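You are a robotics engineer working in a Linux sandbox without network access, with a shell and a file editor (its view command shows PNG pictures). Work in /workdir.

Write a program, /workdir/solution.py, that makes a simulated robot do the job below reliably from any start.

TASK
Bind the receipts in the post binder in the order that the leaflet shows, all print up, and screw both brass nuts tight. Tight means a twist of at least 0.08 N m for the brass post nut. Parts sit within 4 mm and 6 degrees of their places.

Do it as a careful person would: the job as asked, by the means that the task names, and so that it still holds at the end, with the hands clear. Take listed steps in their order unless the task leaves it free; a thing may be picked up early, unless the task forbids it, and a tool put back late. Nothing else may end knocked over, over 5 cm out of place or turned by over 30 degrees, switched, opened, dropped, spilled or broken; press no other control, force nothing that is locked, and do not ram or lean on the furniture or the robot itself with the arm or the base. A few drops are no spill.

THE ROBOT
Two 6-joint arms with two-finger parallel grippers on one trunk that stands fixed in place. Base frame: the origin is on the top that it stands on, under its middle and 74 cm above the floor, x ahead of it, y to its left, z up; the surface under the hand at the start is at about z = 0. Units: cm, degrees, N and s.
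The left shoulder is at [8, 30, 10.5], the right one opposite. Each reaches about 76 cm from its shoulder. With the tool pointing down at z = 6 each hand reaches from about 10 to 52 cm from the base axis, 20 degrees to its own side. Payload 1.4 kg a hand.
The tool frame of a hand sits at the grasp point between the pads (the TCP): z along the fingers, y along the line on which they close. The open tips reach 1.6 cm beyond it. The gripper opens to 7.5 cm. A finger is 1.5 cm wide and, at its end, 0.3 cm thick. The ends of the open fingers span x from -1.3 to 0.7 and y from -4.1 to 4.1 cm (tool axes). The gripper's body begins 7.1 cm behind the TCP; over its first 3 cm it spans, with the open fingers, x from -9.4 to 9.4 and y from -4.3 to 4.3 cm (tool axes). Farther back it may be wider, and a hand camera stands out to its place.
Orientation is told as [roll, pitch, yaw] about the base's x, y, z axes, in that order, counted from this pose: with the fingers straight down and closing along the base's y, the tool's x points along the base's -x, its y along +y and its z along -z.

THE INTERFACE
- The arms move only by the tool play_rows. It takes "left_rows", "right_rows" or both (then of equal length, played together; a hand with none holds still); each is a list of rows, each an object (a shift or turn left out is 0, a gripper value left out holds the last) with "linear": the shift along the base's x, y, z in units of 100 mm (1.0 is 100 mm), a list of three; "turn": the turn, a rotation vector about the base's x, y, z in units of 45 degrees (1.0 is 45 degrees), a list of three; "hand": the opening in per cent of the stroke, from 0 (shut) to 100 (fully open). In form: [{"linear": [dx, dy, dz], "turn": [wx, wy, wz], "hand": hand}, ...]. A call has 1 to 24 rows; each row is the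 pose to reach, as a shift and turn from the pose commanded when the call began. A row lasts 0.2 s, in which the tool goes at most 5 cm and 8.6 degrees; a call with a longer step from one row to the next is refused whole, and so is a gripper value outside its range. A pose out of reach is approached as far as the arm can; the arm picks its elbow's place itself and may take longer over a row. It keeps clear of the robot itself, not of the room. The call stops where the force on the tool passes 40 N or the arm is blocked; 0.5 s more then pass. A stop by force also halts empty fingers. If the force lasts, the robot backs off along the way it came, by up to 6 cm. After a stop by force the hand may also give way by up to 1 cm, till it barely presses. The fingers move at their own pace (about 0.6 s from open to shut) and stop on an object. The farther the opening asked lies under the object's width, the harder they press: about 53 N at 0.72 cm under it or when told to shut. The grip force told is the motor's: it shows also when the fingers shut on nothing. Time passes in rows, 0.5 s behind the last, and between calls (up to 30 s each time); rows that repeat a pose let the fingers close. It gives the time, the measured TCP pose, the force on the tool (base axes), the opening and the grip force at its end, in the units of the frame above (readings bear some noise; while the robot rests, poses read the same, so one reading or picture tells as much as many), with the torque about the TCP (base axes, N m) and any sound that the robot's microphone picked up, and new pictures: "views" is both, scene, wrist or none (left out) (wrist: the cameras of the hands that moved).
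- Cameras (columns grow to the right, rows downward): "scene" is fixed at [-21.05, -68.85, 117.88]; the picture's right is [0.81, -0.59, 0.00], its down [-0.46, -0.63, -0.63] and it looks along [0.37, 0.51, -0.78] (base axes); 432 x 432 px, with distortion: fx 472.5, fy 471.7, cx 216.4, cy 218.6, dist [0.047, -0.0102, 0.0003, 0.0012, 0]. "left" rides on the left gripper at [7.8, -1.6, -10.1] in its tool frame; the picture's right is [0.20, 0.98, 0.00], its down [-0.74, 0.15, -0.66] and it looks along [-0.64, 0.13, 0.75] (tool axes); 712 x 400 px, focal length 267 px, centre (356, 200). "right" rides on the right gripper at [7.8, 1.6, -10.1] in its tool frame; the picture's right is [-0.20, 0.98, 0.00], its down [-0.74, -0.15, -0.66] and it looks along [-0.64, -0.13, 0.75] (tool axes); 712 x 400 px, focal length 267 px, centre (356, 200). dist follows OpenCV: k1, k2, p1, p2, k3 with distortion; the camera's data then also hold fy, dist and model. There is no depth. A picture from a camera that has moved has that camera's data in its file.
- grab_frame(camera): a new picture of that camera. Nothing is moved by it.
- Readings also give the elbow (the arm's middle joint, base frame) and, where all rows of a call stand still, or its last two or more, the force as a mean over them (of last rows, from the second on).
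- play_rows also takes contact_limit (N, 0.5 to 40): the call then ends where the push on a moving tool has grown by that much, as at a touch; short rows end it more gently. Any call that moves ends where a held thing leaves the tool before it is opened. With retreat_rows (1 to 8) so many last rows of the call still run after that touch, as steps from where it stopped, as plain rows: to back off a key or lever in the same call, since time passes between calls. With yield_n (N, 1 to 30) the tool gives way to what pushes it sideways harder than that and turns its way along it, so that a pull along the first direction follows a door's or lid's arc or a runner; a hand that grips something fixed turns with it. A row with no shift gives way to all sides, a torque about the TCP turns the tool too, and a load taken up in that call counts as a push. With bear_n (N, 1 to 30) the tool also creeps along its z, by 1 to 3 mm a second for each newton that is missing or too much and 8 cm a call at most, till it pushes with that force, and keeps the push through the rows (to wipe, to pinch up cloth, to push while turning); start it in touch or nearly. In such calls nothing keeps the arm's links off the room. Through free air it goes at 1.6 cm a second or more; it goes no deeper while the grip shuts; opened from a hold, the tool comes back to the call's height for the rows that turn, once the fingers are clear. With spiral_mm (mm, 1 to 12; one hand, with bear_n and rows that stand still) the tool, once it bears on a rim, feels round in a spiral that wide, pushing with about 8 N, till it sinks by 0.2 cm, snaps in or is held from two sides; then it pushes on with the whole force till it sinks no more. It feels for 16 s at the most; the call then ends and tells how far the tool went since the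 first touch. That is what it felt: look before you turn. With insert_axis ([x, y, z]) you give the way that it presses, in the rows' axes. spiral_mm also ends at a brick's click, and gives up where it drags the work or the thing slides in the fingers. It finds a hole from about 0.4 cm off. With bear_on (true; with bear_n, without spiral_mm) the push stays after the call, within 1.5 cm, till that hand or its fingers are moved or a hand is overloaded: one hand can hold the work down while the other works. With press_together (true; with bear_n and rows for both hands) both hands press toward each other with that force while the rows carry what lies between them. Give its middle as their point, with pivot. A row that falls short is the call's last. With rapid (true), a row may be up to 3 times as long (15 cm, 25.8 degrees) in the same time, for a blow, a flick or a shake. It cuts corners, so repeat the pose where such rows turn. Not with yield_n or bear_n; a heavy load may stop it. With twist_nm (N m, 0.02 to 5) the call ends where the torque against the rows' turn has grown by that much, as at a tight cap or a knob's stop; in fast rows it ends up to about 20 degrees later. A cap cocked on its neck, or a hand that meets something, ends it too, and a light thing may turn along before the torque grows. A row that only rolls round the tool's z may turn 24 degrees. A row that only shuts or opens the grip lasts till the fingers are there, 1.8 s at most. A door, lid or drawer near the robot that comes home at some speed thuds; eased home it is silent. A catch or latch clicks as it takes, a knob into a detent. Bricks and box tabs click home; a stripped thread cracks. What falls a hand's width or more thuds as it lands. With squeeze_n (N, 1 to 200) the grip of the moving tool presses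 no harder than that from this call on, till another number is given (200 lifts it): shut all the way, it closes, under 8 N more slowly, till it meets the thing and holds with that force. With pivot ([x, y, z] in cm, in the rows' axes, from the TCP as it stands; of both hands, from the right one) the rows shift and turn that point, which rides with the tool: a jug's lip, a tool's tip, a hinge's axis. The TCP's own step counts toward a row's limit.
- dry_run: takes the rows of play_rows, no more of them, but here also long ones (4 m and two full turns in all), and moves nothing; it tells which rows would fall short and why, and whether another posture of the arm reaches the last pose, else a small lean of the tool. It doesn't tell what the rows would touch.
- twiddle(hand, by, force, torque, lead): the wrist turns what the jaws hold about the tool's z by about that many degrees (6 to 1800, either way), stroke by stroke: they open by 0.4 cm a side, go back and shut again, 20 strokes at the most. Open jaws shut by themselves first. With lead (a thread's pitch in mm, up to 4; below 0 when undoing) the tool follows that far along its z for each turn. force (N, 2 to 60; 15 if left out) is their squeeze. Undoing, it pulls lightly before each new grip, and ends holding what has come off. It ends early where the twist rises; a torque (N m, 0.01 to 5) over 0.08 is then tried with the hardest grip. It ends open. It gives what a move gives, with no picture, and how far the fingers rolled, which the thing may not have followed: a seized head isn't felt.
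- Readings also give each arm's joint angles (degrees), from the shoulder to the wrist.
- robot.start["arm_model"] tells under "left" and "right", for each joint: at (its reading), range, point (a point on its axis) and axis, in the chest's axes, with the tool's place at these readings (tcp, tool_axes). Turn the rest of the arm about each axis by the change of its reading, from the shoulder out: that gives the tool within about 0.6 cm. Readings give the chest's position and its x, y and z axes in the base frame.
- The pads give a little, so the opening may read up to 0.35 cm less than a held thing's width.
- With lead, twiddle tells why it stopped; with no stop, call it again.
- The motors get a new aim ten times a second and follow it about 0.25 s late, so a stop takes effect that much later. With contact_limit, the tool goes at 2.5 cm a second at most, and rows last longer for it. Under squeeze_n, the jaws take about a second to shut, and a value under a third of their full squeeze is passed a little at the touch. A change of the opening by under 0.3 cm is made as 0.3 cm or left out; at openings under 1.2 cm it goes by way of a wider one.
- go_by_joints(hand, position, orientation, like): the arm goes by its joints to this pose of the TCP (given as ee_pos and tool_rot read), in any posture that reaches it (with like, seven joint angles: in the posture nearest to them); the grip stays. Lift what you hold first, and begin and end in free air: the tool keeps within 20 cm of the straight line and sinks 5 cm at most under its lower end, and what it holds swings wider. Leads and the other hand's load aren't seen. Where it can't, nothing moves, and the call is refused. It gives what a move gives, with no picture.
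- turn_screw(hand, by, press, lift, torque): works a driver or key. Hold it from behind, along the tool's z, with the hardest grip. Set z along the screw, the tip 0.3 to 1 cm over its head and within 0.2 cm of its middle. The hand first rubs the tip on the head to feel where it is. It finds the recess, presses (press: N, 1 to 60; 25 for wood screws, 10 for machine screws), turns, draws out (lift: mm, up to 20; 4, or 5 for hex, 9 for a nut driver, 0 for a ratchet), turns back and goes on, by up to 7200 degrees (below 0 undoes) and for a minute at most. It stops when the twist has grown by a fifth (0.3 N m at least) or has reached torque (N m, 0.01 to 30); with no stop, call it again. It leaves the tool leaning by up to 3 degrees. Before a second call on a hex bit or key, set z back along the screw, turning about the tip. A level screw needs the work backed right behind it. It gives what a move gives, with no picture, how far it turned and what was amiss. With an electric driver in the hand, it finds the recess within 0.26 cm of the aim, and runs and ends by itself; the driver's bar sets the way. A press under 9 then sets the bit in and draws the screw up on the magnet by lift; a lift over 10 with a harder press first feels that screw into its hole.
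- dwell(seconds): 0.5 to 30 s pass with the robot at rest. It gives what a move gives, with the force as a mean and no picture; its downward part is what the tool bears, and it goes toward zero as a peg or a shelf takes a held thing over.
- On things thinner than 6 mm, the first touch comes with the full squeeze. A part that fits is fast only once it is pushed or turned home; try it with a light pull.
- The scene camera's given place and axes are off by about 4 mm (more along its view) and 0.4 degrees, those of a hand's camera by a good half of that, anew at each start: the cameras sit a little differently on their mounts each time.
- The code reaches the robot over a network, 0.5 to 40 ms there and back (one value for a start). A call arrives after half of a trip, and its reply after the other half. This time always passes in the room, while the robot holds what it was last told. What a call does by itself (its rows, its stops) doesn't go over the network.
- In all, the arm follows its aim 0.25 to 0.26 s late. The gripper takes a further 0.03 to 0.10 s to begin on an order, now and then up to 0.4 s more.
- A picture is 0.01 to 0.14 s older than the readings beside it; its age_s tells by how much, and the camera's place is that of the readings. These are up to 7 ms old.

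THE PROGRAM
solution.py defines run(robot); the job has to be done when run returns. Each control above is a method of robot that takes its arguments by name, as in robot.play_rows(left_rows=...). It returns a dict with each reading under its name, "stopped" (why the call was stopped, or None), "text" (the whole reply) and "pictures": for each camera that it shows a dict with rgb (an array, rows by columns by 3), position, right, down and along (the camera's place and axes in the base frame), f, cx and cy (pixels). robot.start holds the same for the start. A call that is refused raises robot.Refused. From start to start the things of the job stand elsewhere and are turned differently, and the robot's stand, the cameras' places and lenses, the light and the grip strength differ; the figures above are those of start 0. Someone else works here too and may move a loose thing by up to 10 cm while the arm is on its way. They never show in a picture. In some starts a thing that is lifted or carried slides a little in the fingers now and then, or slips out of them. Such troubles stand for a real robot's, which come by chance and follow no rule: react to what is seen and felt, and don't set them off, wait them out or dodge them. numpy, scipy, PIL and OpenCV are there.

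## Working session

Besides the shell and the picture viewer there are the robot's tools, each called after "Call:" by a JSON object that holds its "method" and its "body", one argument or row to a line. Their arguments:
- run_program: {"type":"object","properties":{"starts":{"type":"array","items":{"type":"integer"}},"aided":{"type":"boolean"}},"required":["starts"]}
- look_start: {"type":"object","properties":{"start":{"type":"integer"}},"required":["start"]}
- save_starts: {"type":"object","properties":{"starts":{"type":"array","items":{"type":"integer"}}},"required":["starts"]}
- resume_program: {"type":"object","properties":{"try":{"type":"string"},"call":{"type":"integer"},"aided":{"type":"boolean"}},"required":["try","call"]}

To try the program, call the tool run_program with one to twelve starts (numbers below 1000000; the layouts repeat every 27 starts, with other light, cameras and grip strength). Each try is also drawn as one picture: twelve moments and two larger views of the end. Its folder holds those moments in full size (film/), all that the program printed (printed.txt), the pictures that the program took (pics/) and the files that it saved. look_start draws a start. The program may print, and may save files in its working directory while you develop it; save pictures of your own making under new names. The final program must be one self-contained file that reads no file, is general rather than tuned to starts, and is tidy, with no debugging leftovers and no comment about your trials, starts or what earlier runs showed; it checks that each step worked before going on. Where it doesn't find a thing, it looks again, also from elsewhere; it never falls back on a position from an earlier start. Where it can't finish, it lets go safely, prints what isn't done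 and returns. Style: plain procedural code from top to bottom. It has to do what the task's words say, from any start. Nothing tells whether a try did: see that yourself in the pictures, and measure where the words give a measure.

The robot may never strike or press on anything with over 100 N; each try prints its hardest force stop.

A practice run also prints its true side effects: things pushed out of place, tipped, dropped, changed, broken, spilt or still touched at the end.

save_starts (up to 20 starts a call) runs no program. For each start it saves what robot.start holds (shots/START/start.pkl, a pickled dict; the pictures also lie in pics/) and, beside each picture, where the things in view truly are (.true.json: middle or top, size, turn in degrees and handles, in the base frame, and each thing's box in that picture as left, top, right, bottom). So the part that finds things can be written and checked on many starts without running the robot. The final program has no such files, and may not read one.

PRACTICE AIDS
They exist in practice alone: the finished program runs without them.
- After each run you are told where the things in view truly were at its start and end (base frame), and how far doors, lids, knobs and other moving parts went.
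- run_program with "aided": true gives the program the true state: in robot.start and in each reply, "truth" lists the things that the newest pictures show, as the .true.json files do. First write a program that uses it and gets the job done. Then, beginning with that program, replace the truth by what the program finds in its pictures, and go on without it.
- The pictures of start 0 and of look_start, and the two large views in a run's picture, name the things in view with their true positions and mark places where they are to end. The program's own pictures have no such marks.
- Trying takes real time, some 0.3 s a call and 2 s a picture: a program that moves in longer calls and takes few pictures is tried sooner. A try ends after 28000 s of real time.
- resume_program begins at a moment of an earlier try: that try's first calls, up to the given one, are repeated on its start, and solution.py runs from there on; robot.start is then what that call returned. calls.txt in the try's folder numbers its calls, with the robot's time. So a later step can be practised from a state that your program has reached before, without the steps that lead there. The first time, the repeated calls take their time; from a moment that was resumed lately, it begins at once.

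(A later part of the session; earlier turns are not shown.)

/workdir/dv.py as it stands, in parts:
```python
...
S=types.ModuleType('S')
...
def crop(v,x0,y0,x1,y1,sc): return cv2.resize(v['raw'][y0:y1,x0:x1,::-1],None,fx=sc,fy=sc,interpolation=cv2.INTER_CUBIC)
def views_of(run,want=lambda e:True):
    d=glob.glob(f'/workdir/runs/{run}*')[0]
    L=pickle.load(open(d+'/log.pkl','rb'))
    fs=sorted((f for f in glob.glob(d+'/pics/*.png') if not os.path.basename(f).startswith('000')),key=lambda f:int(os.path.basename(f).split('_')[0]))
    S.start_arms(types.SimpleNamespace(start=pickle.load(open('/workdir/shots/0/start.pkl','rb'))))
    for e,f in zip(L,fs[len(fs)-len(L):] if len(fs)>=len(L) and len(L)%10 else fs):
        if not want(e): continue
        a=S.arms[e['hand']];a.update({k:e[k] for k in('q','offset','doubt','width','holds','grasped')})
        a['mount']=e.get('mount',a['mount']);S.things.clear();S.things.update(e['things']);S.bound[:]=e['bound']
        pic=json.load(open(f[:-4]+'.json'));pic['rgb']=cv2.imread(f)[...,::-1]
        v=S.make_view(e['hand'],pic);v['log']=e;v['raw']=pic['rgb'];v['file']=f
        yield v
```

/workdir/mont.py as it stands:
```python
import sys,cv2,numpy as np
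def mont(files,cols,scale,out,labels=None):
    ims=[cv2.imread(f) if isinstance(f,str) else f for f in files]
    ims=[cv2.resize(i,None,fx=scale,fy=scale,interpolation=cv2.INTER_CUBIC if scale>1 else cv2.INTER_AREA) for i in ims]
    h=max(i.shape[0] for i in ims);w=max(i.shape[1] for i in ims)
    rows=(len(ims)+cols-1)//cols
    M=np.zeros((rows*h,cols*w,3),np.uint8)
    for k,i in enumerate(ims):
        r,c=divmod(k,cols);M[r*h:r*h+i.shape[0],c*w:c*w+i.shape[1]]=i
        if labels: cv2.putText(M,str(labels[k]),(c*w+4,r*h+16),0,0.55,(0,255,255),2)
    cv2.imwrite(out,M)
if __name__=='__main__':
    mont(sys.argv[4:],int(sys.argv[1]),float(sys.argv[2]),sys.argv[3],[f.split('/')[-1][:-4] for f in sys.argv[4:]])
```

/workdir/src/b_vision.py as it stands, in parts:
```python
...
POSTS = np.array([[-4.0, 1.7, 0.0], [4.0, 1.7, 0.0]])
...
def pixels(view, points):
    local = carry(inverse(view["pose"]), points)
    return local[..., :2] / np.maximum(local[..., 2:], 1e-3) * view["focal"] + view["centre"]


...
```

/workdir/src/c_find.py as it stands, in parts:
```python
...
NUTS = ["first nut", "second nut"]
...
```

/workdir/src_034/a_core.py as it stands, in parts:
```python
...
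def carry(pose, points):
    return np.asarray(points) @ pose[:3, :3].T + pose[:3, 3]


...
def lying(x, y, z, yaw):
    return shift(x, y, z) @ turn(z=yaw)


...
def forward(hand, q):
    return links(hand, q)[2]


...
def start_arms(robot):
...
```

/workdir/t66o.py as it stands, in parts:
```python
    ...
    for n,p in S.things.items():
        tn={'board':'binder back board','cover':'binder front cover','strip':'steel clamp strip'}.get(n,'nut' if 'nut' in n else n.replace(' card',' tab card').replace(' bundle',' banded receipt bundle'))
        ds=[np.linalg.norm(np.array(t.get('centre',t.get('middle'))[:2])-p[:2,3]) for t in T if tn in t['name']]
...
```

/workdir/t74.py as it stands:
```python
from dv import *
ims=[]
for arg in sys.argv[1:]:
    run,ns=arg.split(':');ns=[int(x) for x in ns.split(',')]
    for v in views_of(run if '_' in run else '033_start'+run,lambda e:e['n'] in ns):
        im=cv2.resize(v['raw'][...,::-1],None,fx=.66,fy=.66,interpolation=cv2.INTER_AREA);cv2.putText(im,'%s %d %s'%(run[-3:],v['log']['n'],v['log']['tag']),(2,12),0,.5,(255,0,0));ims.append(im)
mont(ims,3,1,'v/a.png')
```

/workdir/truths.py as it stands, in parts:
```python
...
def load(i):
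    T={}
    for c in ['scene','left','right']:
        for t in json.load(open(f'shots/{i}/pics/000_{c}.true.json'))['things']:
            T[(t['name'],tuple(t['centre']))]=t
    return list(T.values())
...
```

View /workdir/v/a.png

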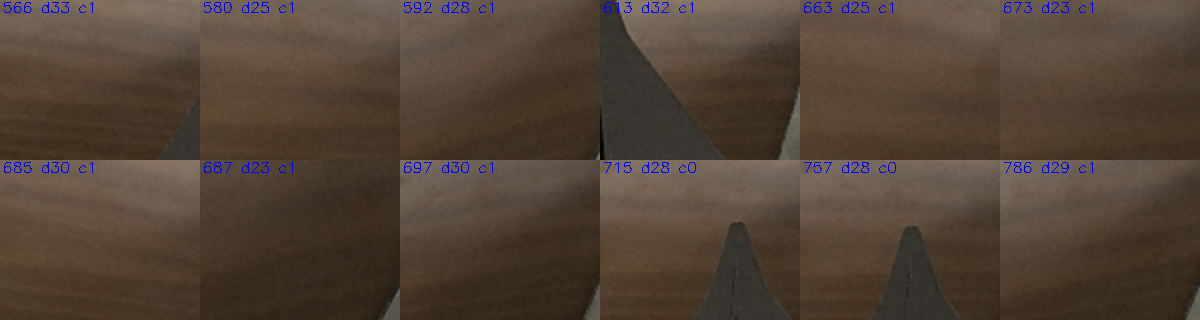

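```bash
cd /workdir && grep -n "nut" runs/036_start307/notes.txt | grep -v "stroke\|dip\|top first" | cut -c1-250 | head -30; python3 - <<'E'
import pickle
L=pickle.load(open('runs/036_start307/log.pkl','rb'))
last=None
for e in L:
    s=str([t['centre'] for t in e['truth'].get('nuts',[])])+str({k:v[:2,3].round(1) for k,v in e['things'].items() if 'nut' in k})
    if s!=last: print(e['n'],e['tag'],s)
    last=s
E
```

```text
278:[373 730s] == plan first nut left straight lean 0 along -0 [-4.    1.7   8.45] [-0.  0. 60.] from [26.27 -9.77  1.3 ] [0. 0. 0.]
284:[379 744s] close first nut [-0.19  0.06  0.  ] [0. 0. 0.] N[27.0, -9.5, 0.7] y58.0 t0 z[0.0, 1.3] N[59.6, -20.3, 0.7] y-92.0 t0 z[0.0, 1.3]
286:[383 749s] held first nut ag 1.00 seen 0.49 d [ 0.09 -0.17  0.13] [0.12 0.87 0.  ] N[26.8, -9.3, 4.0] y62.0 t2 z[3.3, 4.7] N[59.6, -20.3, 0.7] y-92.0 t0 z[0.0, 1.3] 
287:[385 755s] held first nut ag 0.96 seen 0.49 d [-0.07 -0.02  0.11] [0.07 0.39 0.  ] N[33.8, 11.7, 10.8] y-9.0 t2 z[10.1, 11.4] N[59.6, -20.3, 0.7] y-92.0 t0 z[0.0, 1.3] 
328:[501 1104s] == plan second nut right straight lean 24 along -1 [4.   1.7  8.45] [ -0.   0. 140.] from [ 60.72 -21.21   1.3 ] [ 0.  0. -0.]
333:[508 1124s] close second nut [0.11 0.74 0.  ] [ 0.  0. -0.] N[34.1, 12.1, 8.0] y-8.0 t0 z[7.4, 8.7] N[59.6, -20.3, 0.7] y-92.0 t0 z[0.0, 1.3]
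335:[514 1134s] held second nut ag 0.95 seen 0.43 d [ 0.13  0.19 -0.07] [0.39 1.24 0.  ] N[34.1, 12.1, 8.0] y-8.0 t0 z[7.4, 8.7] N[60.7, -20.2, 5.6] y-112.0 t1 z[4.9, 6.3] 
336:[516 1138s] held second nut ag 0.85 seen 0.43 d [-0.05 -0.    0.02] [ 0.02 -0.05 -0.  ] N[34.1, 12.1, 8.0] y-8.0 t0 z[7.4, 8.7] N[34.3, 4.4, 10.0] y-62.0 t2 z[9.3, 10.7] 
347:[540 1183s] top second nut ag 0.30 seen 1.00 d [0.03 0.02 8.28] [0.08 0.11 0.  ] N[34.1, 12.1, 8.0] y-8.0 t0 z[7.4, 8.7] T[32.4, 7.5] y-90.0 t0 z[0.0, 8.3]
350:[545 1200s] top second nut ag 0.32 seen 1.00 d [0.01 0.17 7.6 ] [-0.15  0.05  0.  ] N[34.1, 12.1, 8.0] y-8.0 t0 z[7.4, 8.7] N[37.1, 8.5, 1.0] y-166.0 t90 z[-0.4, 2.5] T[32.4, 7.5] y-90.0 t0 z[0.0, 8.3]
359:[624 1365s] TROUBLE second nut the second nut is not to be found
362:[630 1373s] top second nut ag 0.45 seen 1.00 d [-0.08  0.04  7.72] [ 0.11  0.01 -0.  ] N[34.1, 12.1, 8.0] y-8.0 t0 z[7.4, 8.7] T[32.4, 7.5] y-90.0 t0 z[0.0, 8.3]
370:[715 1553s] TROUBLE second nut the second nut is not to be found
373:[722 1570s] top second nut ag 0.30 seen 1.00 d [-0.04 -0.05  7.81] [-0.04 -0.05 -0.  ] N[34.1, 12.1, 8.0] y-8.0 t0 z[7.4, 8.7] N[37.1, 8.5, 1.0] y-166.0 t90 z[-0.4, 2.5] T[32.4, 7.5] y-90.0 t0 z[0.0, 8.3]
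378:[727 1583s] top second nut ag 0.34 seen 1.00 d [-0.02  0.05  7.73] [-0.33  0.1  -0.  ] N[34.1, 12.1, 8.0] y-8.0 t0 z[7.4, 8.7] N[37.1, 8.5, 1.0] y-166.0 t90 z[-0.4, 2.5] T[32.4, 7.5] y-90.0 t0 z[0.0, 8.3]
387:[807 1736s] TROUBLE second nut the second nut is not to be found
7 look_at [[27.0, -9.5, 0.7]]{}
10 look_at [[27.0, -9.5, 0.7], [59.6, -20.3, 0.7]]{'first nut': array([26.3, -9.8])}
13 look_at [[27.0, -9.5, 0.7], [59.6, -20.3, 0.7]]{'first nut': array([26.3, -9.8]), 'second nut': array([ 60.7, -21.2])}
23 look_at [[27.0, -9.5, 0.7]]{'first nut': array([26.3, -9.8]), 'second nut': array([ 60.7, -21.2])}
28 look_at [[27.0, -9.5, 0.7], [59.6, -20.3, 0.7]]{'first nut': array([26.3, -9.8]), 'second nut': array([ 60.7, -21.2])}
30 look_at [[27.0, -9.5, 0.7]]{'first nut': array([26.3, -9.8]), 'second nut': array([ 60.7, -21.2])}
33 look_at [[27.0, -9.5, 0.7], [59.6, -20.3, 0.7]]{'first nut': array([26.3, -9.8]), 'second nut': array([ 60.7, -21.2])}
39 look_at [[27.0, -9.5, 0.7]]{'first nut': array([26.3, -9.8]), 'second nut': array([ 60.7, -21.2])}
62 shows_studs [[27.0, -9.5, 0.7], [59.6, -20.3, 0.7]]{'first nut': array([26.3, -9.8]), 'second nut': array([ 60.7, -21.2])}
66 bind [[27.0, -9.5, 0.7]]{'first nut': array([26.3, -9.8]), 'second nut': array([ 60.7, -21.2])}
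102 shows_studs [[27.0, -9.5, 0.7], [59.6, -20.3, 0.7]]{'first nut': array([26.3, -9.8]), 'second nut': array([ 60.7, -21.2])}
106 bind [[27.0, -9.5, 0.7]]{'first nut': array([26.3, -9.8]), 'second nut': array([ 60.7, -21.2])}
123 shows_studs [[27.0, -9.5, 0.7], [59.6, -20.3, 0.7]]{'first nut': array([26.3, -9.8]), 'second nut': array([ 60.7, -21.2])}
127 bind [[27.0, -9.5, 0.7]]{'first nut': array([26.3, -9.8]), 'second nut': array([ 60.7, -21.2])}
144 shows_studs [[27.0, -9.5, 0.7], [59.6, -20.3, 0.7]]{'first nut': array([26.3, -9.8]), 'second nut': array([ 60.7, -21.2])}
148 bind [[27.0, -9.5, 0.7]]{'first nut': array([26.3, -9.8]), 'second nut': array([ 60.7, -21.2])}
167 shows_studs [[27.0, -9.5, 0.7], [59.6, -20.3, 0.7]]{'first nut': array([26.3, -9.8]), 'second nut': array([ 60.7, -21.2])}
171 bind [[27.0, -9.5, 0.7]]{'first nut': array([26.3, -9.8]), 'second nut': array([ 60.7, -21.2])}
181 close_in [[27.0, -9.5, 0.7], [59.6, -20.3, 0.7]]{'first nut': array([26.3, -9.8]), 'second nut': array([ 60.7, -21.2])}
187 thread_sheet [[27.0, -9.5, 0.7]]{'first nut': array([26.3, -9.8]), 'second nut': array([ 60.7, -21.2])}
216 shows_studs [[27.0, -9.5, 0.7], [59.6, -20.3, 0.7]]{'first nut': array([26.3, -9.8]), 'second nut': array([ 60.7, -21.2])}
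220 bind [[27.0, -9.5, 0.7]]{'first nut': array([26.3, -9.8]), 'second nut': array([ 60.7, -21.2])}
246 close_in [[27.0, -9.5, 0.7], [59.6, -20.3, 0.7]]{'first nut': array([26.3, -9.8]), 'second nut': array([ 60.7, -21.2])}
253 pick [[27.0, -9.5, 0.7]]{'first nut': array([26.3, -9.8]), 'second nut': array([ 60.7, -21.2])}
259 shows_studs [[27.0, -9.5, 0.7], [59.6, -20.3, 0.7]]{'first nut': array([26.3, -9.8]), 'second nut': array([ 60.7, -21.2])}
263 bind [[27.0, -9.5, 0.7]]{'first nut': array([26.3, -9.8]), 'second nut': array([ 60.7, -21.2])}
281 shows_studs [[27.0, -9.5, 0.7], [59.6, -20.3, 0.7]]{'first nut': array([26.3, -9.8]), 'second nut': array([ 60.7, -21.2])}
285 bind [[27.0, -9.5, 0.7]]{'first nut': array([26.3, -9.8]), 'second nut': array([ 60.7, -21.2])}
296 pick [[27.0, -9.5, 0.7], [59.6, -20.3, 0.7]]{'first nut': array([26.3, -9.8]), 'second nut': array([ 60.7, -21.2])}
383 pick [[26.8, -9.3, 4.0], [59.6, -20.3, 0.7]]{'second nut': array([ 60.7, -21.2])}
385 thread_nut [[33.8, 11.7, 10.8], [59.6, -20.3, 0.7]]{'second nut': array([ 60.7, -21.2])}
397 bind [[34.1, 12.1, 8.5], [59.6, -20.3, 0.7]]{'second nut': array([ 60.7, -21.2])}
413 centre_on_nut [[34.1, 12.1, 8.4], [59.6, -20.3, 0.7]]{'second nut': array([ 60.7, -21.2])}
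429 centre_on_nut [[34.1, 12.1, 8.3], [59.6, -20.3, 0.7]]{'second nut': array([ 60.7, -21.2])}
445 centre_on_nut [[34.1, 12.1, 8.2], [59.6, -20.3, 0.7]]{'second nut': array([ 60.7, -21.2])}
461 centre_on_nut [[34.1, 12.1, 8.1], [59.6, -20.3, 0.7]]{'second nut': array([ 60.7, -21.2])}
477 centre_on_nut [[34.1, 12.1, 8.0], [59.6, -20.3, 0.7]]{'second nut': array([ 60.7, -21.2])}
505 measure_binder [[34.1, 12.1, 8.0]]{'second nut': array([ 60.7, -21.2])}
508 close_in [[34.1, 12.1, 8.0], [59.6, -20.3, 0.7]]{'second nut': array([ 60.7, -21.2])}
514 pick [[34.1, 12.1, 8.0], [60.7, -20.2, 5.6]]{}
516 thread_nut [[34.1, 12.1, 8.0], [34.3, 4.4, 10.0]]{}
540 bind [[34.1, 12.1, 8.0]]{}
545 measure_binder [[34.1, 12.1, 8.0], [37.1, 8.5, 1.0]]{}
551 look_at [[34.1, 12.1, 8.0]]{}
555 look_at [[34.1, 12.1, 8.0], [37.1, 8.5, 1.0]]{}
557 look_at [[34.1, 12.1, 8.0]]{}
566 look_at [[34.1, 12.1, 8.0], [37.1, 8.5, 1.0]]{}
572 look_at [[34.1, 12.1, 8.0]]{}
602 look_at [[34.1, 12.1, 8.0], [37.1, 8.5, 1.0]]{}
604 look_at [[34.1, 12.1, 8.0]]{}
632 look_at [[34.1, 12.1, 8.0], [37.1, 8.5, 1.0]]{}
636 look_at [[34.1, 12.1, 8.0]]{}
638 look_at [[34.1, 12.1, 8.0], [37.1, 8.5, 1.0]]{}
646 look_at [[34.1, 12.1, 8.0]]{}
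665 look_at [[34.1, 12.1, 8.0], [37.1, 8.5, 1.0]]{}
671 look_at [[34.1, 12.1, 8.0]]{}
685 look_at [[34.1, 12.1, 8.0], [37.1, 8.5, 1.0]]{}
687 look_at [[34.1, 12.1, 8.0]]{}
722 measure_binder [[34.1, 12.1, 8.0], [37.1, 8.5, 1.0]]{}
733 look_at [[34.1, 12.1, 8.0]]{}
739 look_at [[34.1, 12.1, 8.0], [37.1, 8.5, 1.0]]{}
741 look_at [[34.1, 12.1, 8.0]]{}
748 look_at [[34.1, 12.1, 8.0], [37.1, 8.5, 1.0]]{}
757 look_at [[34.1, 12.1, 8.0]]{}
764 look_at [[34.1, 12.1, 8.0], [37.1, 8.5, 1.0]]{}
766 look_at [[34.1, 12.1, 8.0]]{}
791 look_at [[34.1, 12.1, 8.0], [37.1, 8.5, 1.0]]{}
793 look_at [[34.1, 12.1, 8.0]]{}
796 look_at [[34.1, 12.1, 8.0], [37.1, 8.5, 1.0]]{}
802 look_at [[34.1, 12.1, 8.0]]{}
```

```bash
cd /workdir && sed -n 333,350p runs/036_start307/notes.txt | cut -c1-200; grep -h "dip.*nut" runs/03[346]_*/notes.txt | awk '{print $(NF)}' | head -0; for f in runs/03[46]_*/notes.txt; do echo $f $(grep "dip.*nut\|lowered" $f | grep -A1 "dip.*nut" | grep -v "^--" | sed -e 's/.*dip \(first\|second\) nut.*sunk \([-0-9.]*\).*/\2/' -e 's/.*lowered.*/|/' | tr '\n' ' '); done | cut -c1-220; python3 t74.py 036_start307:516,540,545
```

```text
[508 1124s] close second nut [0.11 0.74 0.  ] [ 0.  0. -0.] N[34.1, 12.1, 8.0] y-8.0 t0 z[7.4, 8.7] N[59.6, -20.3, 0.7] y-92.0 t0 z[0.0, 1.3]
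[512 1132s] gripped [-0.07  0.02 -0.01] F [-1.6, -1.8, 2.4] T [0.03, 0.11, 0.12] w 1.91 g 51.7
[514 1134s] held second nut ag 0.95 seen 0.43 d [ 0.13  0.19 -0.07] [0.39 1.24 0.  ] N[34.1, 12.1, 8.0] y-8.0 t0 z[7.4, 8.7] N[60.7, -20.2, 5.6] y-112.0 t1 z[4.9, 6.3] 
[516 1138s] held second nut ag 0.85 seen 0.43 d [-0.05 -0.    0.02] [ 0.02 -0.05 -0.  ] N[34.1, 12.1, 8.0] y-8.0 t0 z[7.4, 8.7] N[34.3, 4.4, 10.0] y-62.0 t2 z[9.3, 10.7] 
[519 1145s] dip [-0.21  0.24] exp [0.05 0.07] gap 0.49 sunk 0.43 F [-4.2, -3.4, 1.1] T [-0.07, 0.02, -0.04] w 1.91 g 52.0
[522 1151s] dip [ 0.01 -0.04] exp [0.05 0.07] gap 0.51 sunk 0.28 F [-4.7, -4.3, 3.4] T [-0.02, 0.02, -0.03] w 1.91 g 52.1
[525 1157s] dip [0.04 0.17] exp [0.05 0.07] gap 0.73 sunk 0.23 F [-2.9, -3.4, 2.9] T [-0.04, 0.02, -0.08] w 1.91 g 52.1
[528 1163s] dip [ 0.08 -0.02] exp [0.05 0.07] gap 0.65 sunk 0.27 F [-5.6, -7.7, 0.3] T [0.02, 0.04, -0.05] w 1.91 g 52.0
[531 1169s] dip [-0.02  0.03] exp [0.05 0.07] gap 0.58 sunk 0.24 F [-5.2, -7.2, 1.0] T [-0.02, 0.11, -0.04] w 1.91 g 52.1
[534 1175s] dip [0.09 0.13] exp [0.05 0.07] gap 0.62 sunk 0.26 F [-2.9, -5.0, 3.0] T [-0.02, 0.11, -0.04] w 1.91 g 52.2
[537 1181s] dip [ 0.18 -0.  ] exp [0.05 0.07] gap 0.65 sunk 0.34 F [-4.5, -5.8, 2.4] T [-0.01, 0.09, -0.02] w 1.91 g 52.2
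[537 1181s] lowered [ 0.41  0.27 -0.19] F [-4.5, -5.8, 2.4] T [-0.01, 0.09, -0.02] w 1.91 g 52.2
[540 1183s] top cover ag 0.99 seen 0.65 d [-0.11 -0.01  0.09] [0.27 0.33 0.06] T[32.4, 8.2] y-90.0 t0 z[6.1, 6.6] T[32.4, 7.5] y-90.0 t0 z[0.0, 8.3]
[540 1183s] top strip ag 0.90 seen 0.88 d [ 0.11 -0.01 -0.05] [0.55 0.59 0.28] T[34.1, 8.1] y-90.0 t0 z[6.6, 7.1] T[32.4, 7.5] y-90.0 t0 z[0.0, 8.3]
[540 1183s] top second nut ag 0.30 seen 1.00 d [0.03 0.02 8.28] [0.08 0.11 0.  ] N[34.1, 12.1, 8.0] y-8.0 t0 z[7.4, 8.7] T[32.4, 7.5] y-90.0 t0 z[0.0, 8.3]
[545 1200s] top cover ag 0.98 seen 0.75 d [ 0.08 -0.08 -0.02] [-0.32 -0.34 -0.18] T[32.4, 8.2] y-90.0 t0 z[6.1, 6.6] T[32.4, 7.5] y-90.0 t0 z[0.0, 8.3]
[545 1200s] top strip ag 0.90 seen 1.00 d [ 0.1   0.01 -0.03] [-0.71 -0.36  0.  ] T[34.1, 8.1] y-90.0 t0 z[6.6, 7.1] T[32.4, 7.5] y-90.0 t0 z[0.0, 8.3]
[545 1200s] top second nut ag 0.32 seen 1.00 d [0.01 0.17 7.6 ] [-0.15  0.05  0.  ] N[34.1, 12.1, 8.0] y-8.0 t0 z[7.4, 8.7] N[37.1, 8.5, 1.0] y-166.0 t90 z[-0.4, 2.5] T[32.4, 7.5] y-90.0 t0 z[0.0, 8.3
runs/034_start274/notes.txt
runs/034_start278/notes.txt
runs/034_start280/notes.txt
runs/034_start282/notes.txt
runs/034_start285/notes.txt
runs/034_start286/notes.txt
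runs/034_start288/notes.txt
runs/034_start289/notes.txt
runs/034_start290/notes.txt
runs/034_start291/notes.txt
runs/034_start292/notes.txt
runs/034_start296/notes.txt
runs/036_start282/notes.txt
runs/036_start291/notes.txt
runs/036_start292/notes.txt
runs/036_start297/notes.txt
runs/036_start301/notes.txt
runs/036_start303/notes.txt
runs/036_start307/notes.txt
runs/036_start308/notes.txt
runs/036_start310/notes.txt
runs/036_start314/notes.txt
runs/036_start320/notes.txt
runs/036_start322/notes.txt
```

View /workdir/v/a.png

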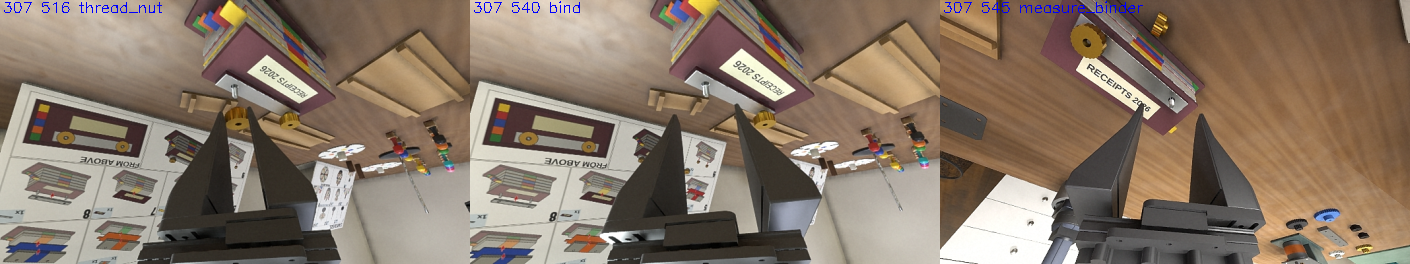

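```bash
cd /workdir && cat > t99.py <<'E'
import glob,re,sys
for f in sorted(glob.glob('runs/03[346]_*/notes.txt')):
    cur=None
    for l in open(f):
        m=re.search(r'== plan (\w+) nut (\w+) (\w+) lean (-?\d+)',l)
        if m: cur=[f[5:18].replace('_start','/').strip('/n'),m[1][0],m[2][0],m[4]]
        elif '== plan' in l: cur=None
        if cur is None: continue
        m=re.search(r'dip \[(.*?)\] exp \[(.*?)\] gap (\S+) sunk (\S+)',l)
        if m:
            o=[float(x) for x in m[1].split()];e=[float(x) for x in m[2].split()]
            cur.append('(%+.0f%+.0f)%s'%((o[0]-e[0])*10,(o[1]-e[1])*10,m[4]))
        m=re.search(r'top \w+ nut ag (\S+)',l)
        if m or 'TROUBLE' in l:
            print(*cur,'ag',m[1] if m else l[-30:-1]);cur=None
E
python3 t99.py | cut -c1-200
```

```text
033/216 f r -10 (-1-2)-0.07 (-0+0)0.42 ag 0.91
033/216 s r 0 (-2-3)0.15 (-1+0)0.48 ag 0.96
033/218 f r 0 (-2-3)0.37 (-0+0)0.51 ag 0.98
033/218 s r 0 (-1+3)0.18 (-0+0)0.46 ag 0.89
033/219 f r -20 (-1-2)0.20 (-0+0)0.09 (-0-1)0.06 (+1+1)0.06 (-1+1)0.07 (+0-1)0.10 (+2+0)0.09 (-1+2)0.10 (-2-1)0.47 ag 0.94
033/219 s r 16 (-1+2)0.15 (+0-0)0.08 (-1-0)0.47 ag 0.83
033/221 f l 0 (-1+4)0.24 (+1+1)0.45 ag 0.91
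033/221 s l 0 (+1+3)0.14 (-0+0)0.06 (+1-0)0.47 ag 0.94
033/227 f l 0 ag  first nut a move was stopped
033/227 f l 8 (-1+2)0.22 (+1-1)0.30 (-0+0)0.14 (-0-0)0.09 (-0+1)0.11 (+0+1)0.13 (-0-1)0.34 ag 0.94
033/227 s l 0 (-0+3)0.17 (+0+1)0.10 (-0-1)0.10 (-0-0)0.11 (+1-1)0.49 ag 0.94
033/229 f l -10 ag st nut it is not where it was
033/229 f l 8 ag st nut it is not where it was
033/229 f r 24 (-3+2)0.04 (-2-1)0.47 ag 0.87
033/229 s l -10 (-3+1)0.35 (-1+0)0.10 (-0-1)0.09 (+1+1)0.07 (+0+1)0.48 ag 1.00
033/230 f r 0 (+4+1)0.10 (+0-1)0.07 (-1+0)0.07 (+1+0)0.08 (-1-2)0.09 (-1+2)0.11 (+1+0)0.10 (-2-2)0.09 (+1+2)0.11 (-1-0)0.12 (+3-2)0.09 (+0-1)0.45 ag 0.83
033/230 s r -10 (+4-2)0.19 (-1-0)0.50 ag 0.93
033/233 f l 0 (-1+3)0.42 (+0+0)0.07 (-0-1)0.09 (+0+1)0.09 (-1+0)0.51 ag 0.91
033/233 s l 0 (+0+3)0.35 (+0-1)0.50 ag 0.94
033/240 f l 0 (+2+2)0.10 (-0+0)0.45 ag 0.93
033/240 s r -10 (-0-4)0.20 (+0-0)0.46 ag 0.87
034/274 f r 0 (-2-3)0.33 (-0-0)0.46 ag 0.96
034/274 s r 0 (-0+3)0.32 (+0+1)0.47 ag 0.89
034/278 f r 0 (+2+2)0.53 (+0-1)0.49 ag 0.83
034/278 s r 0 (-1+3)0.25 (+0-1)0.48 ag 0.87
034/280 f l 0 (+2+3)0.11 (-0+1)0.47 ag 0.89
034/280 s r 24 (-2+2)-0.05 (-0-1)0.07 (+0+1)0.48 ag 0.89
034/285 f r 8 (-3+2)-0.06 (+0-1)0.49 ag 0.91
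034/285 s r 16 (-2+2)0.06 (-1-0)0.47 ag 0.91
034/286 f r 8 (-2+2)-0.07 (-0+0)0.08 (+1+0)0.48 ag 0.93
034/286 s r 0 (+3+0)0.12 (+0+0)0.47 ag 0.91
034/288 f l 0 (-2+2)-0.13 (+0-0)0.09 (-0+1)0.51 ag 1.00
034/288 s r 16 (-3+3)0.09 (-1-0)0.06 (+0+0)0.48 ag 0.87
034/289 f r 8 (-2+2)-0.00 (+0+0)0.49 ag 0.91
034/289 s r -10 (+3+1)0.03 (+0-0)0.51 ag 0.93
034/290 f r 0 (+3+2)-0.10 (-0-0)0.09 (+0+0)0.09 (+1+1)0.09 (+1-2)0.10 (-0+1)0.10 (+0-1)0.10 (-2-0)0.50 ag 0.87
034/290 s r 0 (+3+1)0.06 (-0-0)0.43 ag 0.91
034/292 f l 0 (+2+3)-0.03 (+0-0)0.08 (-0-0)0.08 (+0+2)0.07 (-1-0)0.11 (+2-0)0.09 (-2+1)0.47 ag 0.30
034/296 f l 0 (+2-2)0.15 (+0-0)0.49 ag 0.91
034/296 s r 16 (-2+1)0.02 (+1-0)0.48 ag 0.81
036/282 f r 8 (-3+3)-0.04 (-0+0)0.47 ag 0.80
036/282 s r 0 (-2-2)0.08 (-0-0)0.51 ag 0.96
036/291 f r 0 (-2+2)-0.04 (+0-0)0.46 ag 0.91
036/291 s r 0 (-0+3)0.14 (+0-0)0.46 ag 0.94
036/292 f l 0 (+1+3)0.38 (-0-1)0.11 (+1-0)0.51 ag 0.89
036/292 s r 24 (-2+1)-0.16 (-1-0)0.48 ag 0.87
036/297 f r -10 (-1-2)0.29 (-0+0)-0.32 (-1-0)0.47 ag 0.91
036/297 s r 0 (-2-2)0.08 (-0-0)0.45 ag 0.91
036/301 f r 0 (-1-3)0.04 (-1-0)0.48 ag 0.93
036/301 s r 0 (-1+3)0.18 (-0+1)0.09 (+0-1)0.09 (+1-0)0.47 ag 0.93
036/303 f l 0 (+0+2)0.26 (-0-1)0.48 ag 0.89
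036/303 s r 24 (-2+1)-0.15 (+0-0)0.46 ag 0.96
036/307 f l 0 (+2+2)-0.06 (-1-1)0.05 (+1+1)0.44 ag 0.91
036/307 s r 24 (-3+2)0.43 (-0-1)0.28 (-0+1)0.23 (+0-1)0.27 (-1-0)0.24 (+0+1)0.26 (+1-1)0.34 ag 0.30
036/308 f l 0 (-2+2)0.28 (+0-0)0.50 ag 0.91
036/308 s l 0 (-0+3)0.32 (-0-0)0.05 (+1-0)0.07 (-1+1)0.48 ag 0.94
036/310 f l 0 (+2-2)0.10 (+0+0)0.47 ag 0.94
036/310 s l -5 ag nd nut another grip is needed
036/310 s r -5 (-1-3)0.26 (-1-0)0.09 (-0+1)0.47 ag 0.96
036/314 f l 0 (-2+3)0.24 (-0-0)0.47 ag 0.89
036/314 s l 0 (-0+2)0.14 (-0+0)0.47 ag 0.94
036/320 f r 0 (-2+2)0.04 (+0+1)0.09 (-0-0)0.08 (-1-0)0.08 (-0-1)0.09 (+0+0)0.10 (+2-1)0.09 (+0+1)0.11 (-2+1)0.10 (+0-1)0.10 (+2+1)0.49 ag 0.89
036/320 s r 0 (-2+3)0.17 (-0-0)0.07 (-0+0)0.10 (+2+0)0.49 ag 0.87
036/322 f l 0 (+2+3)0.22 (+1+0)0.11 (-1+0)0.48 ag 0.91
036/322 s l 0 (-2+2)0.17 (+0+0)0.09 (-1-1)0.10 (+0-2)0.11 (-0+2)0.49 ag 0.85
```

```bash
cd /workdir && cat > t100.py <<'E'
from dv import *
for d in sorted(glob.glob('runs/03[346]_*')):
    L=pickle.load(open(d+'/log.pkl','rb'))
    S.start_arms(types.SimpleNamespace(start=pickle.load(open('/workdir/shots/0/start.pkl','rb'))))
    for i,e in enumerate(L[:-1]):
        if e['tag']!='thread_nut': continue
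        nx=L[i+1]
        tool=S.forward(e['hand'],e['q']+e['offset']);nut=(tool@e['grasped'])[:3,3];cam=(tool@e['mount'])[:3,3]
        k=S.NUTS.index(e['holds']);stud=S.carry(e['binder'],S.POSTS[k]+[0,0,S.POST_TOP-S.BOARD_TOP])
        T=e['truth'];st=T.get('steel clamp strip')
        tn=max(T['nuts'],key=lambda t:t['centre'][2])
        if tn['centre'][2]<9: continue
        ts=min([S.carry(S.lying(*st['centre'][:2],8.3,st['yaw']),[x,0,0]) for x in(-4,4)],key=lambda p:np.linalg.norm(p-stud))
        err=(np.array(tn['centre'])+[0,0,.65]-ts)-(nut-stud)
        sight=(nut-cam)/np.linalg.norm(nut-cam);side=np.cross(sight,[0,0,1]);side/=np.linalg.norm(side);up=np.cross(side,sight)
        print(d[5:],e['holds'][0],e['hand'][0],'ang %.0f'%np.degrees(np.arccos(-sight[2])),'err',err,'s/side/up',np.array([err@sight,err@side,err@up]))
E
python3 t100.py | cut -c1-150; python3 - <<'E'
from dv import *
for v in views_of('036_start307',lambda e:e['n'] in (545,516)):
    u=S.pixels(v,np.array([37.1,8.5,1.0]) if v['log']['n']==545 else np.array([34.2,4.2,9])).astype(int);cv2.imwrite('v/b%d.png'%v['log']['n'],crop(v,max(u[0]-50,0),max(u[1]-35,0),u[0]+50,max(u[1]-35,0)+80,6))
mont([cv2.imread('v/b516.png'),cv2.imread('v/b545.png')],2,1,'v/a.png')
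E
```

```text
033_start216 f r ang 28 err [-0.1   0.03 -0.33] s/side/up [ 0.33 -0.01 -0.06]
033_start216 s r ang 37 err [ 0.17  0.03 -0.1 ] s/side/up [ 0.02  0.13 -0.15]
033_start218 f r ang 35 err [0.06 0.17 0.17] s/side/up [-0.09  0.16  0.16]
033_start218 s r ang 35 err [-0.02 -0.09 -0.  ] s/side/up [-0.02  0.08 -0.04]
033_start219 f r ang 17 err [ 0.07  0.07 -0.08] s/side/up [ 0.07  0.1  -0.04]
033_start219 s r ang 50 err [-0.04 -0.2  -0.14] s/side/up [-0.03  0.13 -0.21]
033_start221 f l ang 36 err [-0.13 -0.37  0.01] s/side/up [-0.16  0.3  -0.21]
033_start221 s l ang 37 err [-0.29 -0.27  0.03] s/side/up [-0.2   0.28 -0.22]
033_start227 f l ang 44 err [0.01 0.01 0.21] s/side/up [-0.14  0.    0.15]
033_start227 s l ang 37 err [-0.   -0.24  0.07] s/side/up [-0.1   0.22 -0.02]
033_start229 f r ang 61 err [ 0.3   0.16 -0.09] s/side/up [0.33 0.07 0.09]
033_start229 s l ang 28 err [-0.13 -0.18  0.08] s/side/up [-0.16 -0.12 -0.14]
033_start230 f r ang 38 err [-0.12  0.32  0.06] s/side/up [-0.25  0.06 -0.23]
033_start230 s r ang 28 err [0.16 0.15 0.21] s/side/up [-0.28 -0.06 -0.09]
033_start233 f l ang 36 err [ 0.16 -0.08  0.17] s/side/up [-0.1   0.17  0.15]
033_start233 s l ang 37 err [-0.19 -0.35  0.34] s/side/up [-0.45  0.26 -0.03]
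033_start240 f l ang 36 err [-0.28 -0.14 -0.12] s/side/up [-0.03  0.23 -0.25]
033_start240 s r ang 28 err [ 0.14 -0.02  0.01] s/side/up [-0.07  0.04 -0.11]
034_start274 f r ang 38 err [ 0.19 -0.07  0.1 ] s/side/up [-0.2   0.07 -0.08]
034_start274 s r ang 37 err [-0.24 -0.08  0.14] s/side/up [-0.26  0.   -0.11]
034_start278 f r ang 35 err [-0.1   0.12  0.27] s/side/up [-0.31  0.03  0.03]
034_start278 s r ang 37 err [-0.22 -0.08  0.1 ] s/side/up [-0.22 -0.   -0.13]
034_start280 f l ang 37 err [-0.23 -0.31  0.03] s/side/up [-0.1   0.36 -0.08]
034_start280 s r ang 59 err [ 0.23  0.07 -0.26] s/side/up [ 0.32  0.1  -0.11]
034_start285 f r ang 43 err [-0.03  0.15 -0.46] s/side/up [ 0.39 -0.13 -0.26]
034_start285 s r ang 51 err [ 0.01  0.04 -0.27] s/side/up [ 0.2  -0.03 -0.19]
034_start286 f r ang 44 err [-0.07  0.08 -0.07] s/side/up [ 0.05 -0.11 -0.05]
034_start286 s r ang 35 err [-0.23  0.27 -0.01] s/side/up [-0.16  0.19 -0.25]
034_start288 f l ang 38 err [ 0.01 -0.03 -0.06] s/side/up [ 0.03  0.01 -0.06]
034_start288 s r ang 53 err [-0.03  0.03 -0.07] s/side/up [ 0.04 -0.05 -0.06]
034_start289 f r ang 45 err [ 0.01  0.06 -0.16] s/side/up [ 0.15 -0.04 -0.08]
034_start289 s r ang 27 err [-0.09  0.04 -0.04] s/side/up [ 0.01  0.08 -0.06]
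034_start290 f r ang 36 err [ 0.22 -0.02 -0.15] s/side/up [ 0.15 -0.21 -0.05]
034_start290 s r ang 36 err [ 0.07  0.12 -0.12] s/side/up [ 0.04 -0.08 -0.16]
034_start292 f l ang 37 err [-0.22 -0.15 -0.11] s/side/up [ 0.    0.23 -0.18]
034_start296 f l ang 37 err [-0.16 -0.07  0.  ] s/side/up [0.08 0.1  0.11]
034_start296 s r ang 52 err [-0.05 -0.03 -0.28] s/side/up [ 0.13 -0.01 -0.26]
036_start282 f r ang 43 err [ 0.02  0.12 -0.14] s/side/up [ 0.16 -0.08 -0.03]
036_start282 s r ang 38 err [ 0.07 -0.02 -0.18] s/side/up [ 0.11  0.03 -0.17]
036_start291 f r ang 37 err [-0.04 -0.12 -0.34] s/side/up [ 0.22  0.1  -0.27]
036_start291 s r ang 38 err [-0.09  0.13 -0.14] s/side/up [ 0.05 -0.13 -0.16]
036_start292 f l ang 36 err [-0.45 -0.08  0.17] s/side/up [-0.37  0.22 -0.22]
036_start292 s r ang 59 err [ 0.34  0.06 -0.39] s/side/up [ 0.45  0.17 -0.18]
036_start297 f r ang 27 err [ 0.03  0.03 -0.31] s/side/up [ 0.27  0.04 -0.15]
036_start297 s r ang 37 err [ 0.08  0.08 -0.21] s/side/up [ 0.17  0.11 -0.14]
036_start301 f r ang 39 err [ 0.02 -0.11 -0.09] s/side/up [ 0.01 -0.06 -0.13]
036_start301 s r ang 39 err [-0.21 -0.14  0.01] s/side/up [-0.16  0.07 -0.18]
036_start303 f l ang 37 err [-0.12 -0.24  0.1 ] s/side/up [-0.14  0.25 -0.03]
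036_start303 s r ang 61 err [ 0.16  0.17 -0.51] s/side/up [ 0.45 -0.02 -0.34]
036_start307 f l ang 38 err [-0.15 -0.07 -0.15] s/side/up [ 0.05  0.12 -0.18]
036_start307 s r ang 62 err [ 0.36  0.24 -0.47] s/side/up [ 0.6   0.08 -0.21]
036_start308 f l ang 36 err [ 0.11 -0.01  0.01] s/side/up [0.03 0.08 0.07]
036_start308 s l ang 37 err [-0.08 -0.17  0.  ] s/side/up [-0.08  0.12 -0.11]
036_start310 f l ang 38 err [ 0.12  0.04 -0.08] s/side/up [-0.   -0.08 -0.13]
036_start310 s r ang 32 err [ 0.09 -0.16 -0.21] s/side/up [ 0.1  -0.1  -0.24]
036_start314 f l ang 38 err [ 0.1  -0.08  0.11] s/side/up [-0.07  0.13  0.09]
036_start314 s l ang 37 err [-0.04 -0.11 -0.06] s/side/up [ 0.    0.09 -0.1 ]
036_start320 f r ang 39 err [-0.2  -0.14 -0.07] s/side/up [-0.1   0.05 -0.23]
036_start320 s r ang 38 err [-0.14  0.07  0.03] s/side/up [-0.11 -0.07 -0.09]
036_start322 f l ang 36 err [-0.17 -0.12  0.08] s/side/up [-0.13  0.17 -0.05]
036_start322 s l ang 38 err [-0.17 -0.36 -0.01] s/side/up [-0.23  0.03 -0.32]
```

View /workdir/v/a.png

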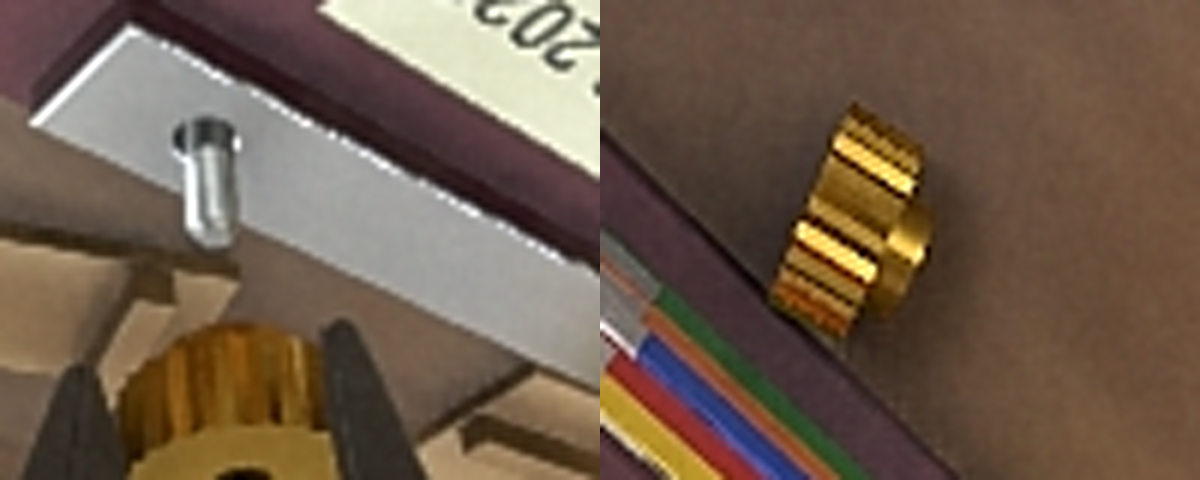

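```bash
cd /workdir && sed -n 60,100p runs/036_start291/notes.txt | cut -c1-170; echo; sed -n 385,420p runs/036_start291/notes.txt | cut -c1-170
```

```text
[82 172s] close red bundle [0.85 0.22 0.04] [ 0.    0.   -2.33] T[19.2, -29.4] y168.0 t0 z[0.0, 0.9]
[84 177s] gripped [-0.13  0.03  0.01] F [1.5, -2.1, 3.3] T [0.23, 0.07, 0.07] w 5.51 g 57.6
[86 178s] held red bundle ag 0.97 seen 0.74 d [0.94 0.12 0.04] [ 1.45  0.15 -1.12] T[18.8, -29.0] y149.0 t2 z[4.3, 5.6] 
[93 193s] == relay orange card left straight lean 16 along -1 [32.   -3.07  0.2 ] [  -0.   -0. -100.] from [45.93  2.42  1.47] [0.   0.   1.23] 7
[96 199s] close orange card [-0.06 -0.39  0.01] [ 0.    0.   -0.14] T[47.2, 1.8] y0.0 t0 z[1.3, 1.5]
[100 208s] gripped [0.03 0.05 0.06] F [1.0, 0.2, 5.6] T [-0.08, 0.2, -0.04] w 5.47 g 58.3
[102 210s] held orange card ag 0.98 seen 0.78 d [-0.03  0.06  0.01] [-0.26  0.03  0.06] T[47.0, 1.9] y0.0 t0 z[5.7, 5.9] 
[106 219s] == plan orange card right flip lean -0 along 0 [0.  0.  1.3] [ 0.  0. -0.] from [32.   -3.07  0.2 ] [  -0.   -0. -100.]
[111 234s] stud  [-1.75 -0.5 ] 0.77
[111 234s] stud  [-1. -1.] 0.6
[111 234s] top green bundle ag 0.92 seen 0.85 d [ 0.2  -0.53  0.12] [-0.24 -0.43 -0.28] T[32.4, -22.0] y-90.0 t0 z[0.9, 1.8] T[32.5, -22.6] y-90.0 t0 z[0.0, 8.3]
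[111 234s] studs  [-1.99 -0.47 -1.32 -0.65] [ 0.02  0.09 -0.03 -0.45]
[114 240s] close orange card [ 0.24 -0.8  -0.  ] [ 0.   0.  -3.7] T[32.7, -4.0] y-101.0 t0 z[0.0, 0.2]
[116 244s] gripped [-0.33  0.01  0.31] F [-2.8, -4.1, 4.6] T [0.22, 0.17, 0.06] w 5.47 g 57.9
[118 245s] held orange card ag 0.98 seen 0.76 d [ 0.06 -0.32  0.02] [-0.23  0.    0.09] T[32.7, -3.9] y-100.0 t1 z[3.5, 3.8] 
[120 249s] held orange card ag 0.97 seen 0.76 d [ 0.    0.01 -0.01] [-0.21  0.17  0.01] T[32.3, -22.5] y-90.0 t1 z[10.6, 11.0] 
[123 256s] dip [-0.03  0.02] exp [ 0.04 -0.01] gap 0.59 sunk 0.87 
[124 257s] press orange card 1.2 1.03
[125 259s] press orange card 2.3 2.28
[126 259s] held orange card ag 0.88 seen 0.77 d [ 0.02 -0.01  0.05] [0.64 5.68 0.12] T[32.4, -22.8] y-90.0 t5 z[5.6, 6.6] 
[126 259s] stud  [0.   0.75] 0.2
[126 259s] stud  [ 1.25 -7.25] 0.34
[126 259s] TROUBLE orange card it went down beside the posts
[133 271s] == plan orange card right flip lean -5 along 0 [-0.   0.   1.3] [0. 0. 0.] from [30.83 -3.16  0.2 ] [  -0.    -0.  -103.5]
[136 276s] stud  [-1.75 -0.5 ] 0.71
[136 276s] stud  [-1.25 -0.5 ] 0.57
[136 276s] top green bundle ag 0.94 seen 0.99 d [ 0.01 -0.05 -0.02] [-0.02 -0.03  0.48] T[32.4, -22.0] y-90.0 t0 z[0.9, 1.8] T[32.5, -22.6] y-90.0 t0 z[0.0, 8.3]
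[136 276s] studs  [-1.76 -0.49 -1.26 -0.46] [ 0.02  0.08 -0.03 -0.34]
[139 282s] close orange card [0.05 0.08 0.  ] [0.   0.   0.03] T[32.6, -4.0] y-100.0 t0 z[0.0, 0.2]
[141 286s] gripped [-0.25  0.04  0.3 ] F [2.5, 2.1, 6.2] T [0.04, 0.29, 0.0] w 5.47 g 58.3
[143 288s] held orange card ag 0.99 seen 0.77 d [ 0.01 -0.25  0.04] [-0.15  0.11  0.2 ] T[32.4, -3.9] y-99.0 t1 z[3.5, 3.8] 
[145 291s] held orange card ag 0.97 seen 0.77 d [-0.01  0.01 -0.01] [-0.02  0.13 -0.03] T[32.3, -22.4] y-89.0 t1 z[10.4, 10.8] 
[148 298s] dip [0.08 0.04] exp [ 0.04 -0.01] gap 0.54 sunk 0.95 
[149 300s] press orange card 1.2 1.95
[150 300s] held orange card ag 0.94 seen 0.77 d [ 0.   -0.01  0.  ] [0.18 0.05 0.01] T[32.4, -22.8] y-90.0 t4 z[5.9, 7.1] 
[150 300s] stud  [-0.5   0.25] 0.73
[150 300s] stud  [-1.  2.] 0.6
[151 302s] lowered [-0.1  -0.01 -0.03] F [6.0, 2.6, 0.7] T [-0.02, 0.05, 0.04] w 5.47 g 58.2
[154 305s] stud  [-1.75 -1.  ] 0.7
[154 305s] stud  [-0.5 -2. ] 0.62
[154 305s] top orange card ag 0.94 seen 1.00 d [ 0.05 -0.19  0.19] [ 0.05 -0.52  0.35] T[32.4, -22.8] y-90.0 t0 z[1.8, 2.0] T[32.5, -22.6] y-90.0 t0 z[0.0, 8.3]

[370 700s] top yellow card ag 0.94 seen 1.00 d [ 0.06 -0.03 -0.04] [-0.49 -0.01 -0.19] T[32.4, -22.7] y-90.0 t0 z[5.0, 5.2] T[32.5, -22.6] y-90.0 t0 z[0.0, 8.3]
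[370 700s] stud  [0. 0.] 0.0
[370 700s] stud  [0.5 0. ] 0.11
[370 700s] top yellow card ag 0.44 seen 0.59 d [-3.95 -3.44 -0.69] [-0.15 -1.35 89.18] T[32.4, -22.7] y-90.0 t0 z[5.0, 5.2] T[32.5, -22.6] y-90.0 t0 z[0.0, 8.3]
[370 700s] stud  [-0.75 -0.5 ] 0.54
[370 700s] stud  [-0.5  -0.25] 0.5
[370 700s] top yellow card ag 0.94 seen 1.00 d [ 0.06 -0.03 -0.04] [-0.49 -0.01 -0.19] T[32.4, -22.7] y-90.0 t0 z[5.0, 5.2] T[32.5, -22.6] y-90.0 t0 z[0.0, 8.3]
[370 700s] stud  [0. 0.] 0.04
[370 700s] stud  [ 0.25 -0.75] 0.18
[370 700s] top yellow card ag 0.62 seen 0.93 d [-11.93  10.1    0.65] [2.   0.56 0.5 ] T[32.4, -22.7] y-90.0 t0 z[5.0, 5.2] T[32.5, -22.6] y-90.0 t0 z[0.0, 8.3]
[372 704s] stud  [-0.25 -0.25] 0.57
[372 704s] stud  [-0.5 -0.5] 0.56
[372 704s] top yellow card ag 0.91 seen 1.00 d [ 0.25  0.21 -0.06] [-0.27  0.3   0.13] T[32.4, -22.7] y-90.0 t0 z[5.0, 5.2] T[32.5, -22.6] y-90.0 t0 z[0.0, 8.3]
[375 710s] stud  [0.  0.5] 0.64
[375 710s] stud  [0.75 3.  ] 0.58
[375 710s] top yellow card ag 0.87 seen 1.00 d [-0.28 -0.2   0.25] [ 1.04  0.56 -0.06] T[32.4, -22.7] y-90.0 t0 z[5.0, 5.2] T[32.5, -22.6] y-90.0 t0 z[0.0, 8.3]
[375 710s] stud  [0. 0.] 0.0
[375 710s] stud  [-0.5   0.75] 0.06
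[375 710s] top yellow card ag 0.31 seen 0.72 d [-4.78 -3.9   0.3 ] [ 0.06  0.49 77.64] T[32.4, -22.7] y-90.0 t0 z[5.0, 5.2] T[32.5, -22.6] y-90.0 t0 z[0.0, 8.3]
[375 710s] stud  [-0.5  -0.25] 0.64
[375 710s] stud  [-0.25 -0.25] 0.63
[375 710s] top yellow card ag 0.90 seen 1.00 d [-0.41 -0.2   0.21] [ 1.1  -0.28 -0.09] T[32.4, -22.7] y-90.0 t0 z[5.0, 5.2] T[32.5, -22.6] y-90.0 t0 z[0.0, 8.3]
[375 710s] stud  [0.  0.5] 0.65
[375 710s] stud  [0.75 3.  ] 0.58
[375 710s] top yellow card ag 0.87 seen 1.00 d [-0.28 -0.2   0.25] [ 1.04  0.56 -0.06] T[32.4, -22.7] y-90.0 t0 z[5.0, 5.2] T[32.5, -22.6] y-90.0 t0 z[0.0, 8.3]
[375 710s] stud  [0. 0.] 0.0
[375 710s] stud  [-1.    0.25] 0.15
[375 710s] top yellow card ag 0.29 seen 0.58 d [-2.29 11.45  0.21] [ 1.6  -1.38 18.13] T[32.4, -22.7] y-90.0 t0 z[5.0, 5.2] T[32.5, -22.6] y-90.0 t0 z[0.0, 8.3]
[375 710s] TROUBLE yellow bundle the binder is not to be seen
[379 715s] == plan yellow bundle right straight lean 0 along -0 [0.  0.  5.5] [0. 0. 0.] from [ 18.02 -60.75   0.9 ] [ 0.    0.   29.08]
[383 725s] stud  [0.75 0.5 ] 0.74
[383 725s] stud  [-0.75  0.5 ] 0.51
[383 725s] top yellow card ag 0.97 seen 0.96 d [-0.07  0.04 -0.07] [0.26 0.01 0.1 ] T[32.4, -22.7] y-90.0 t0 z[5.0, 5.2] T[32.5, -22.6] y-90.0 t0 z[0.0, 8.3]
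[383 725s] studs  [ 0.57  0.6  -0.88  0.58] [ 0.01 -0.02  0.01 -0.56]
[387 738s] close yellow bundle [-0.36 -0.1   0.02] [0.   0.   2.66] T[18.7, -60.8] y32.0 t0 z[0.0, 0.9]
[390 745s] gripped [ 0.    0.06 -0.07] F [-0.2, -2.8, 4.2] T [0.33, -0.17, 0.02] w 5.49 g 57.3
```

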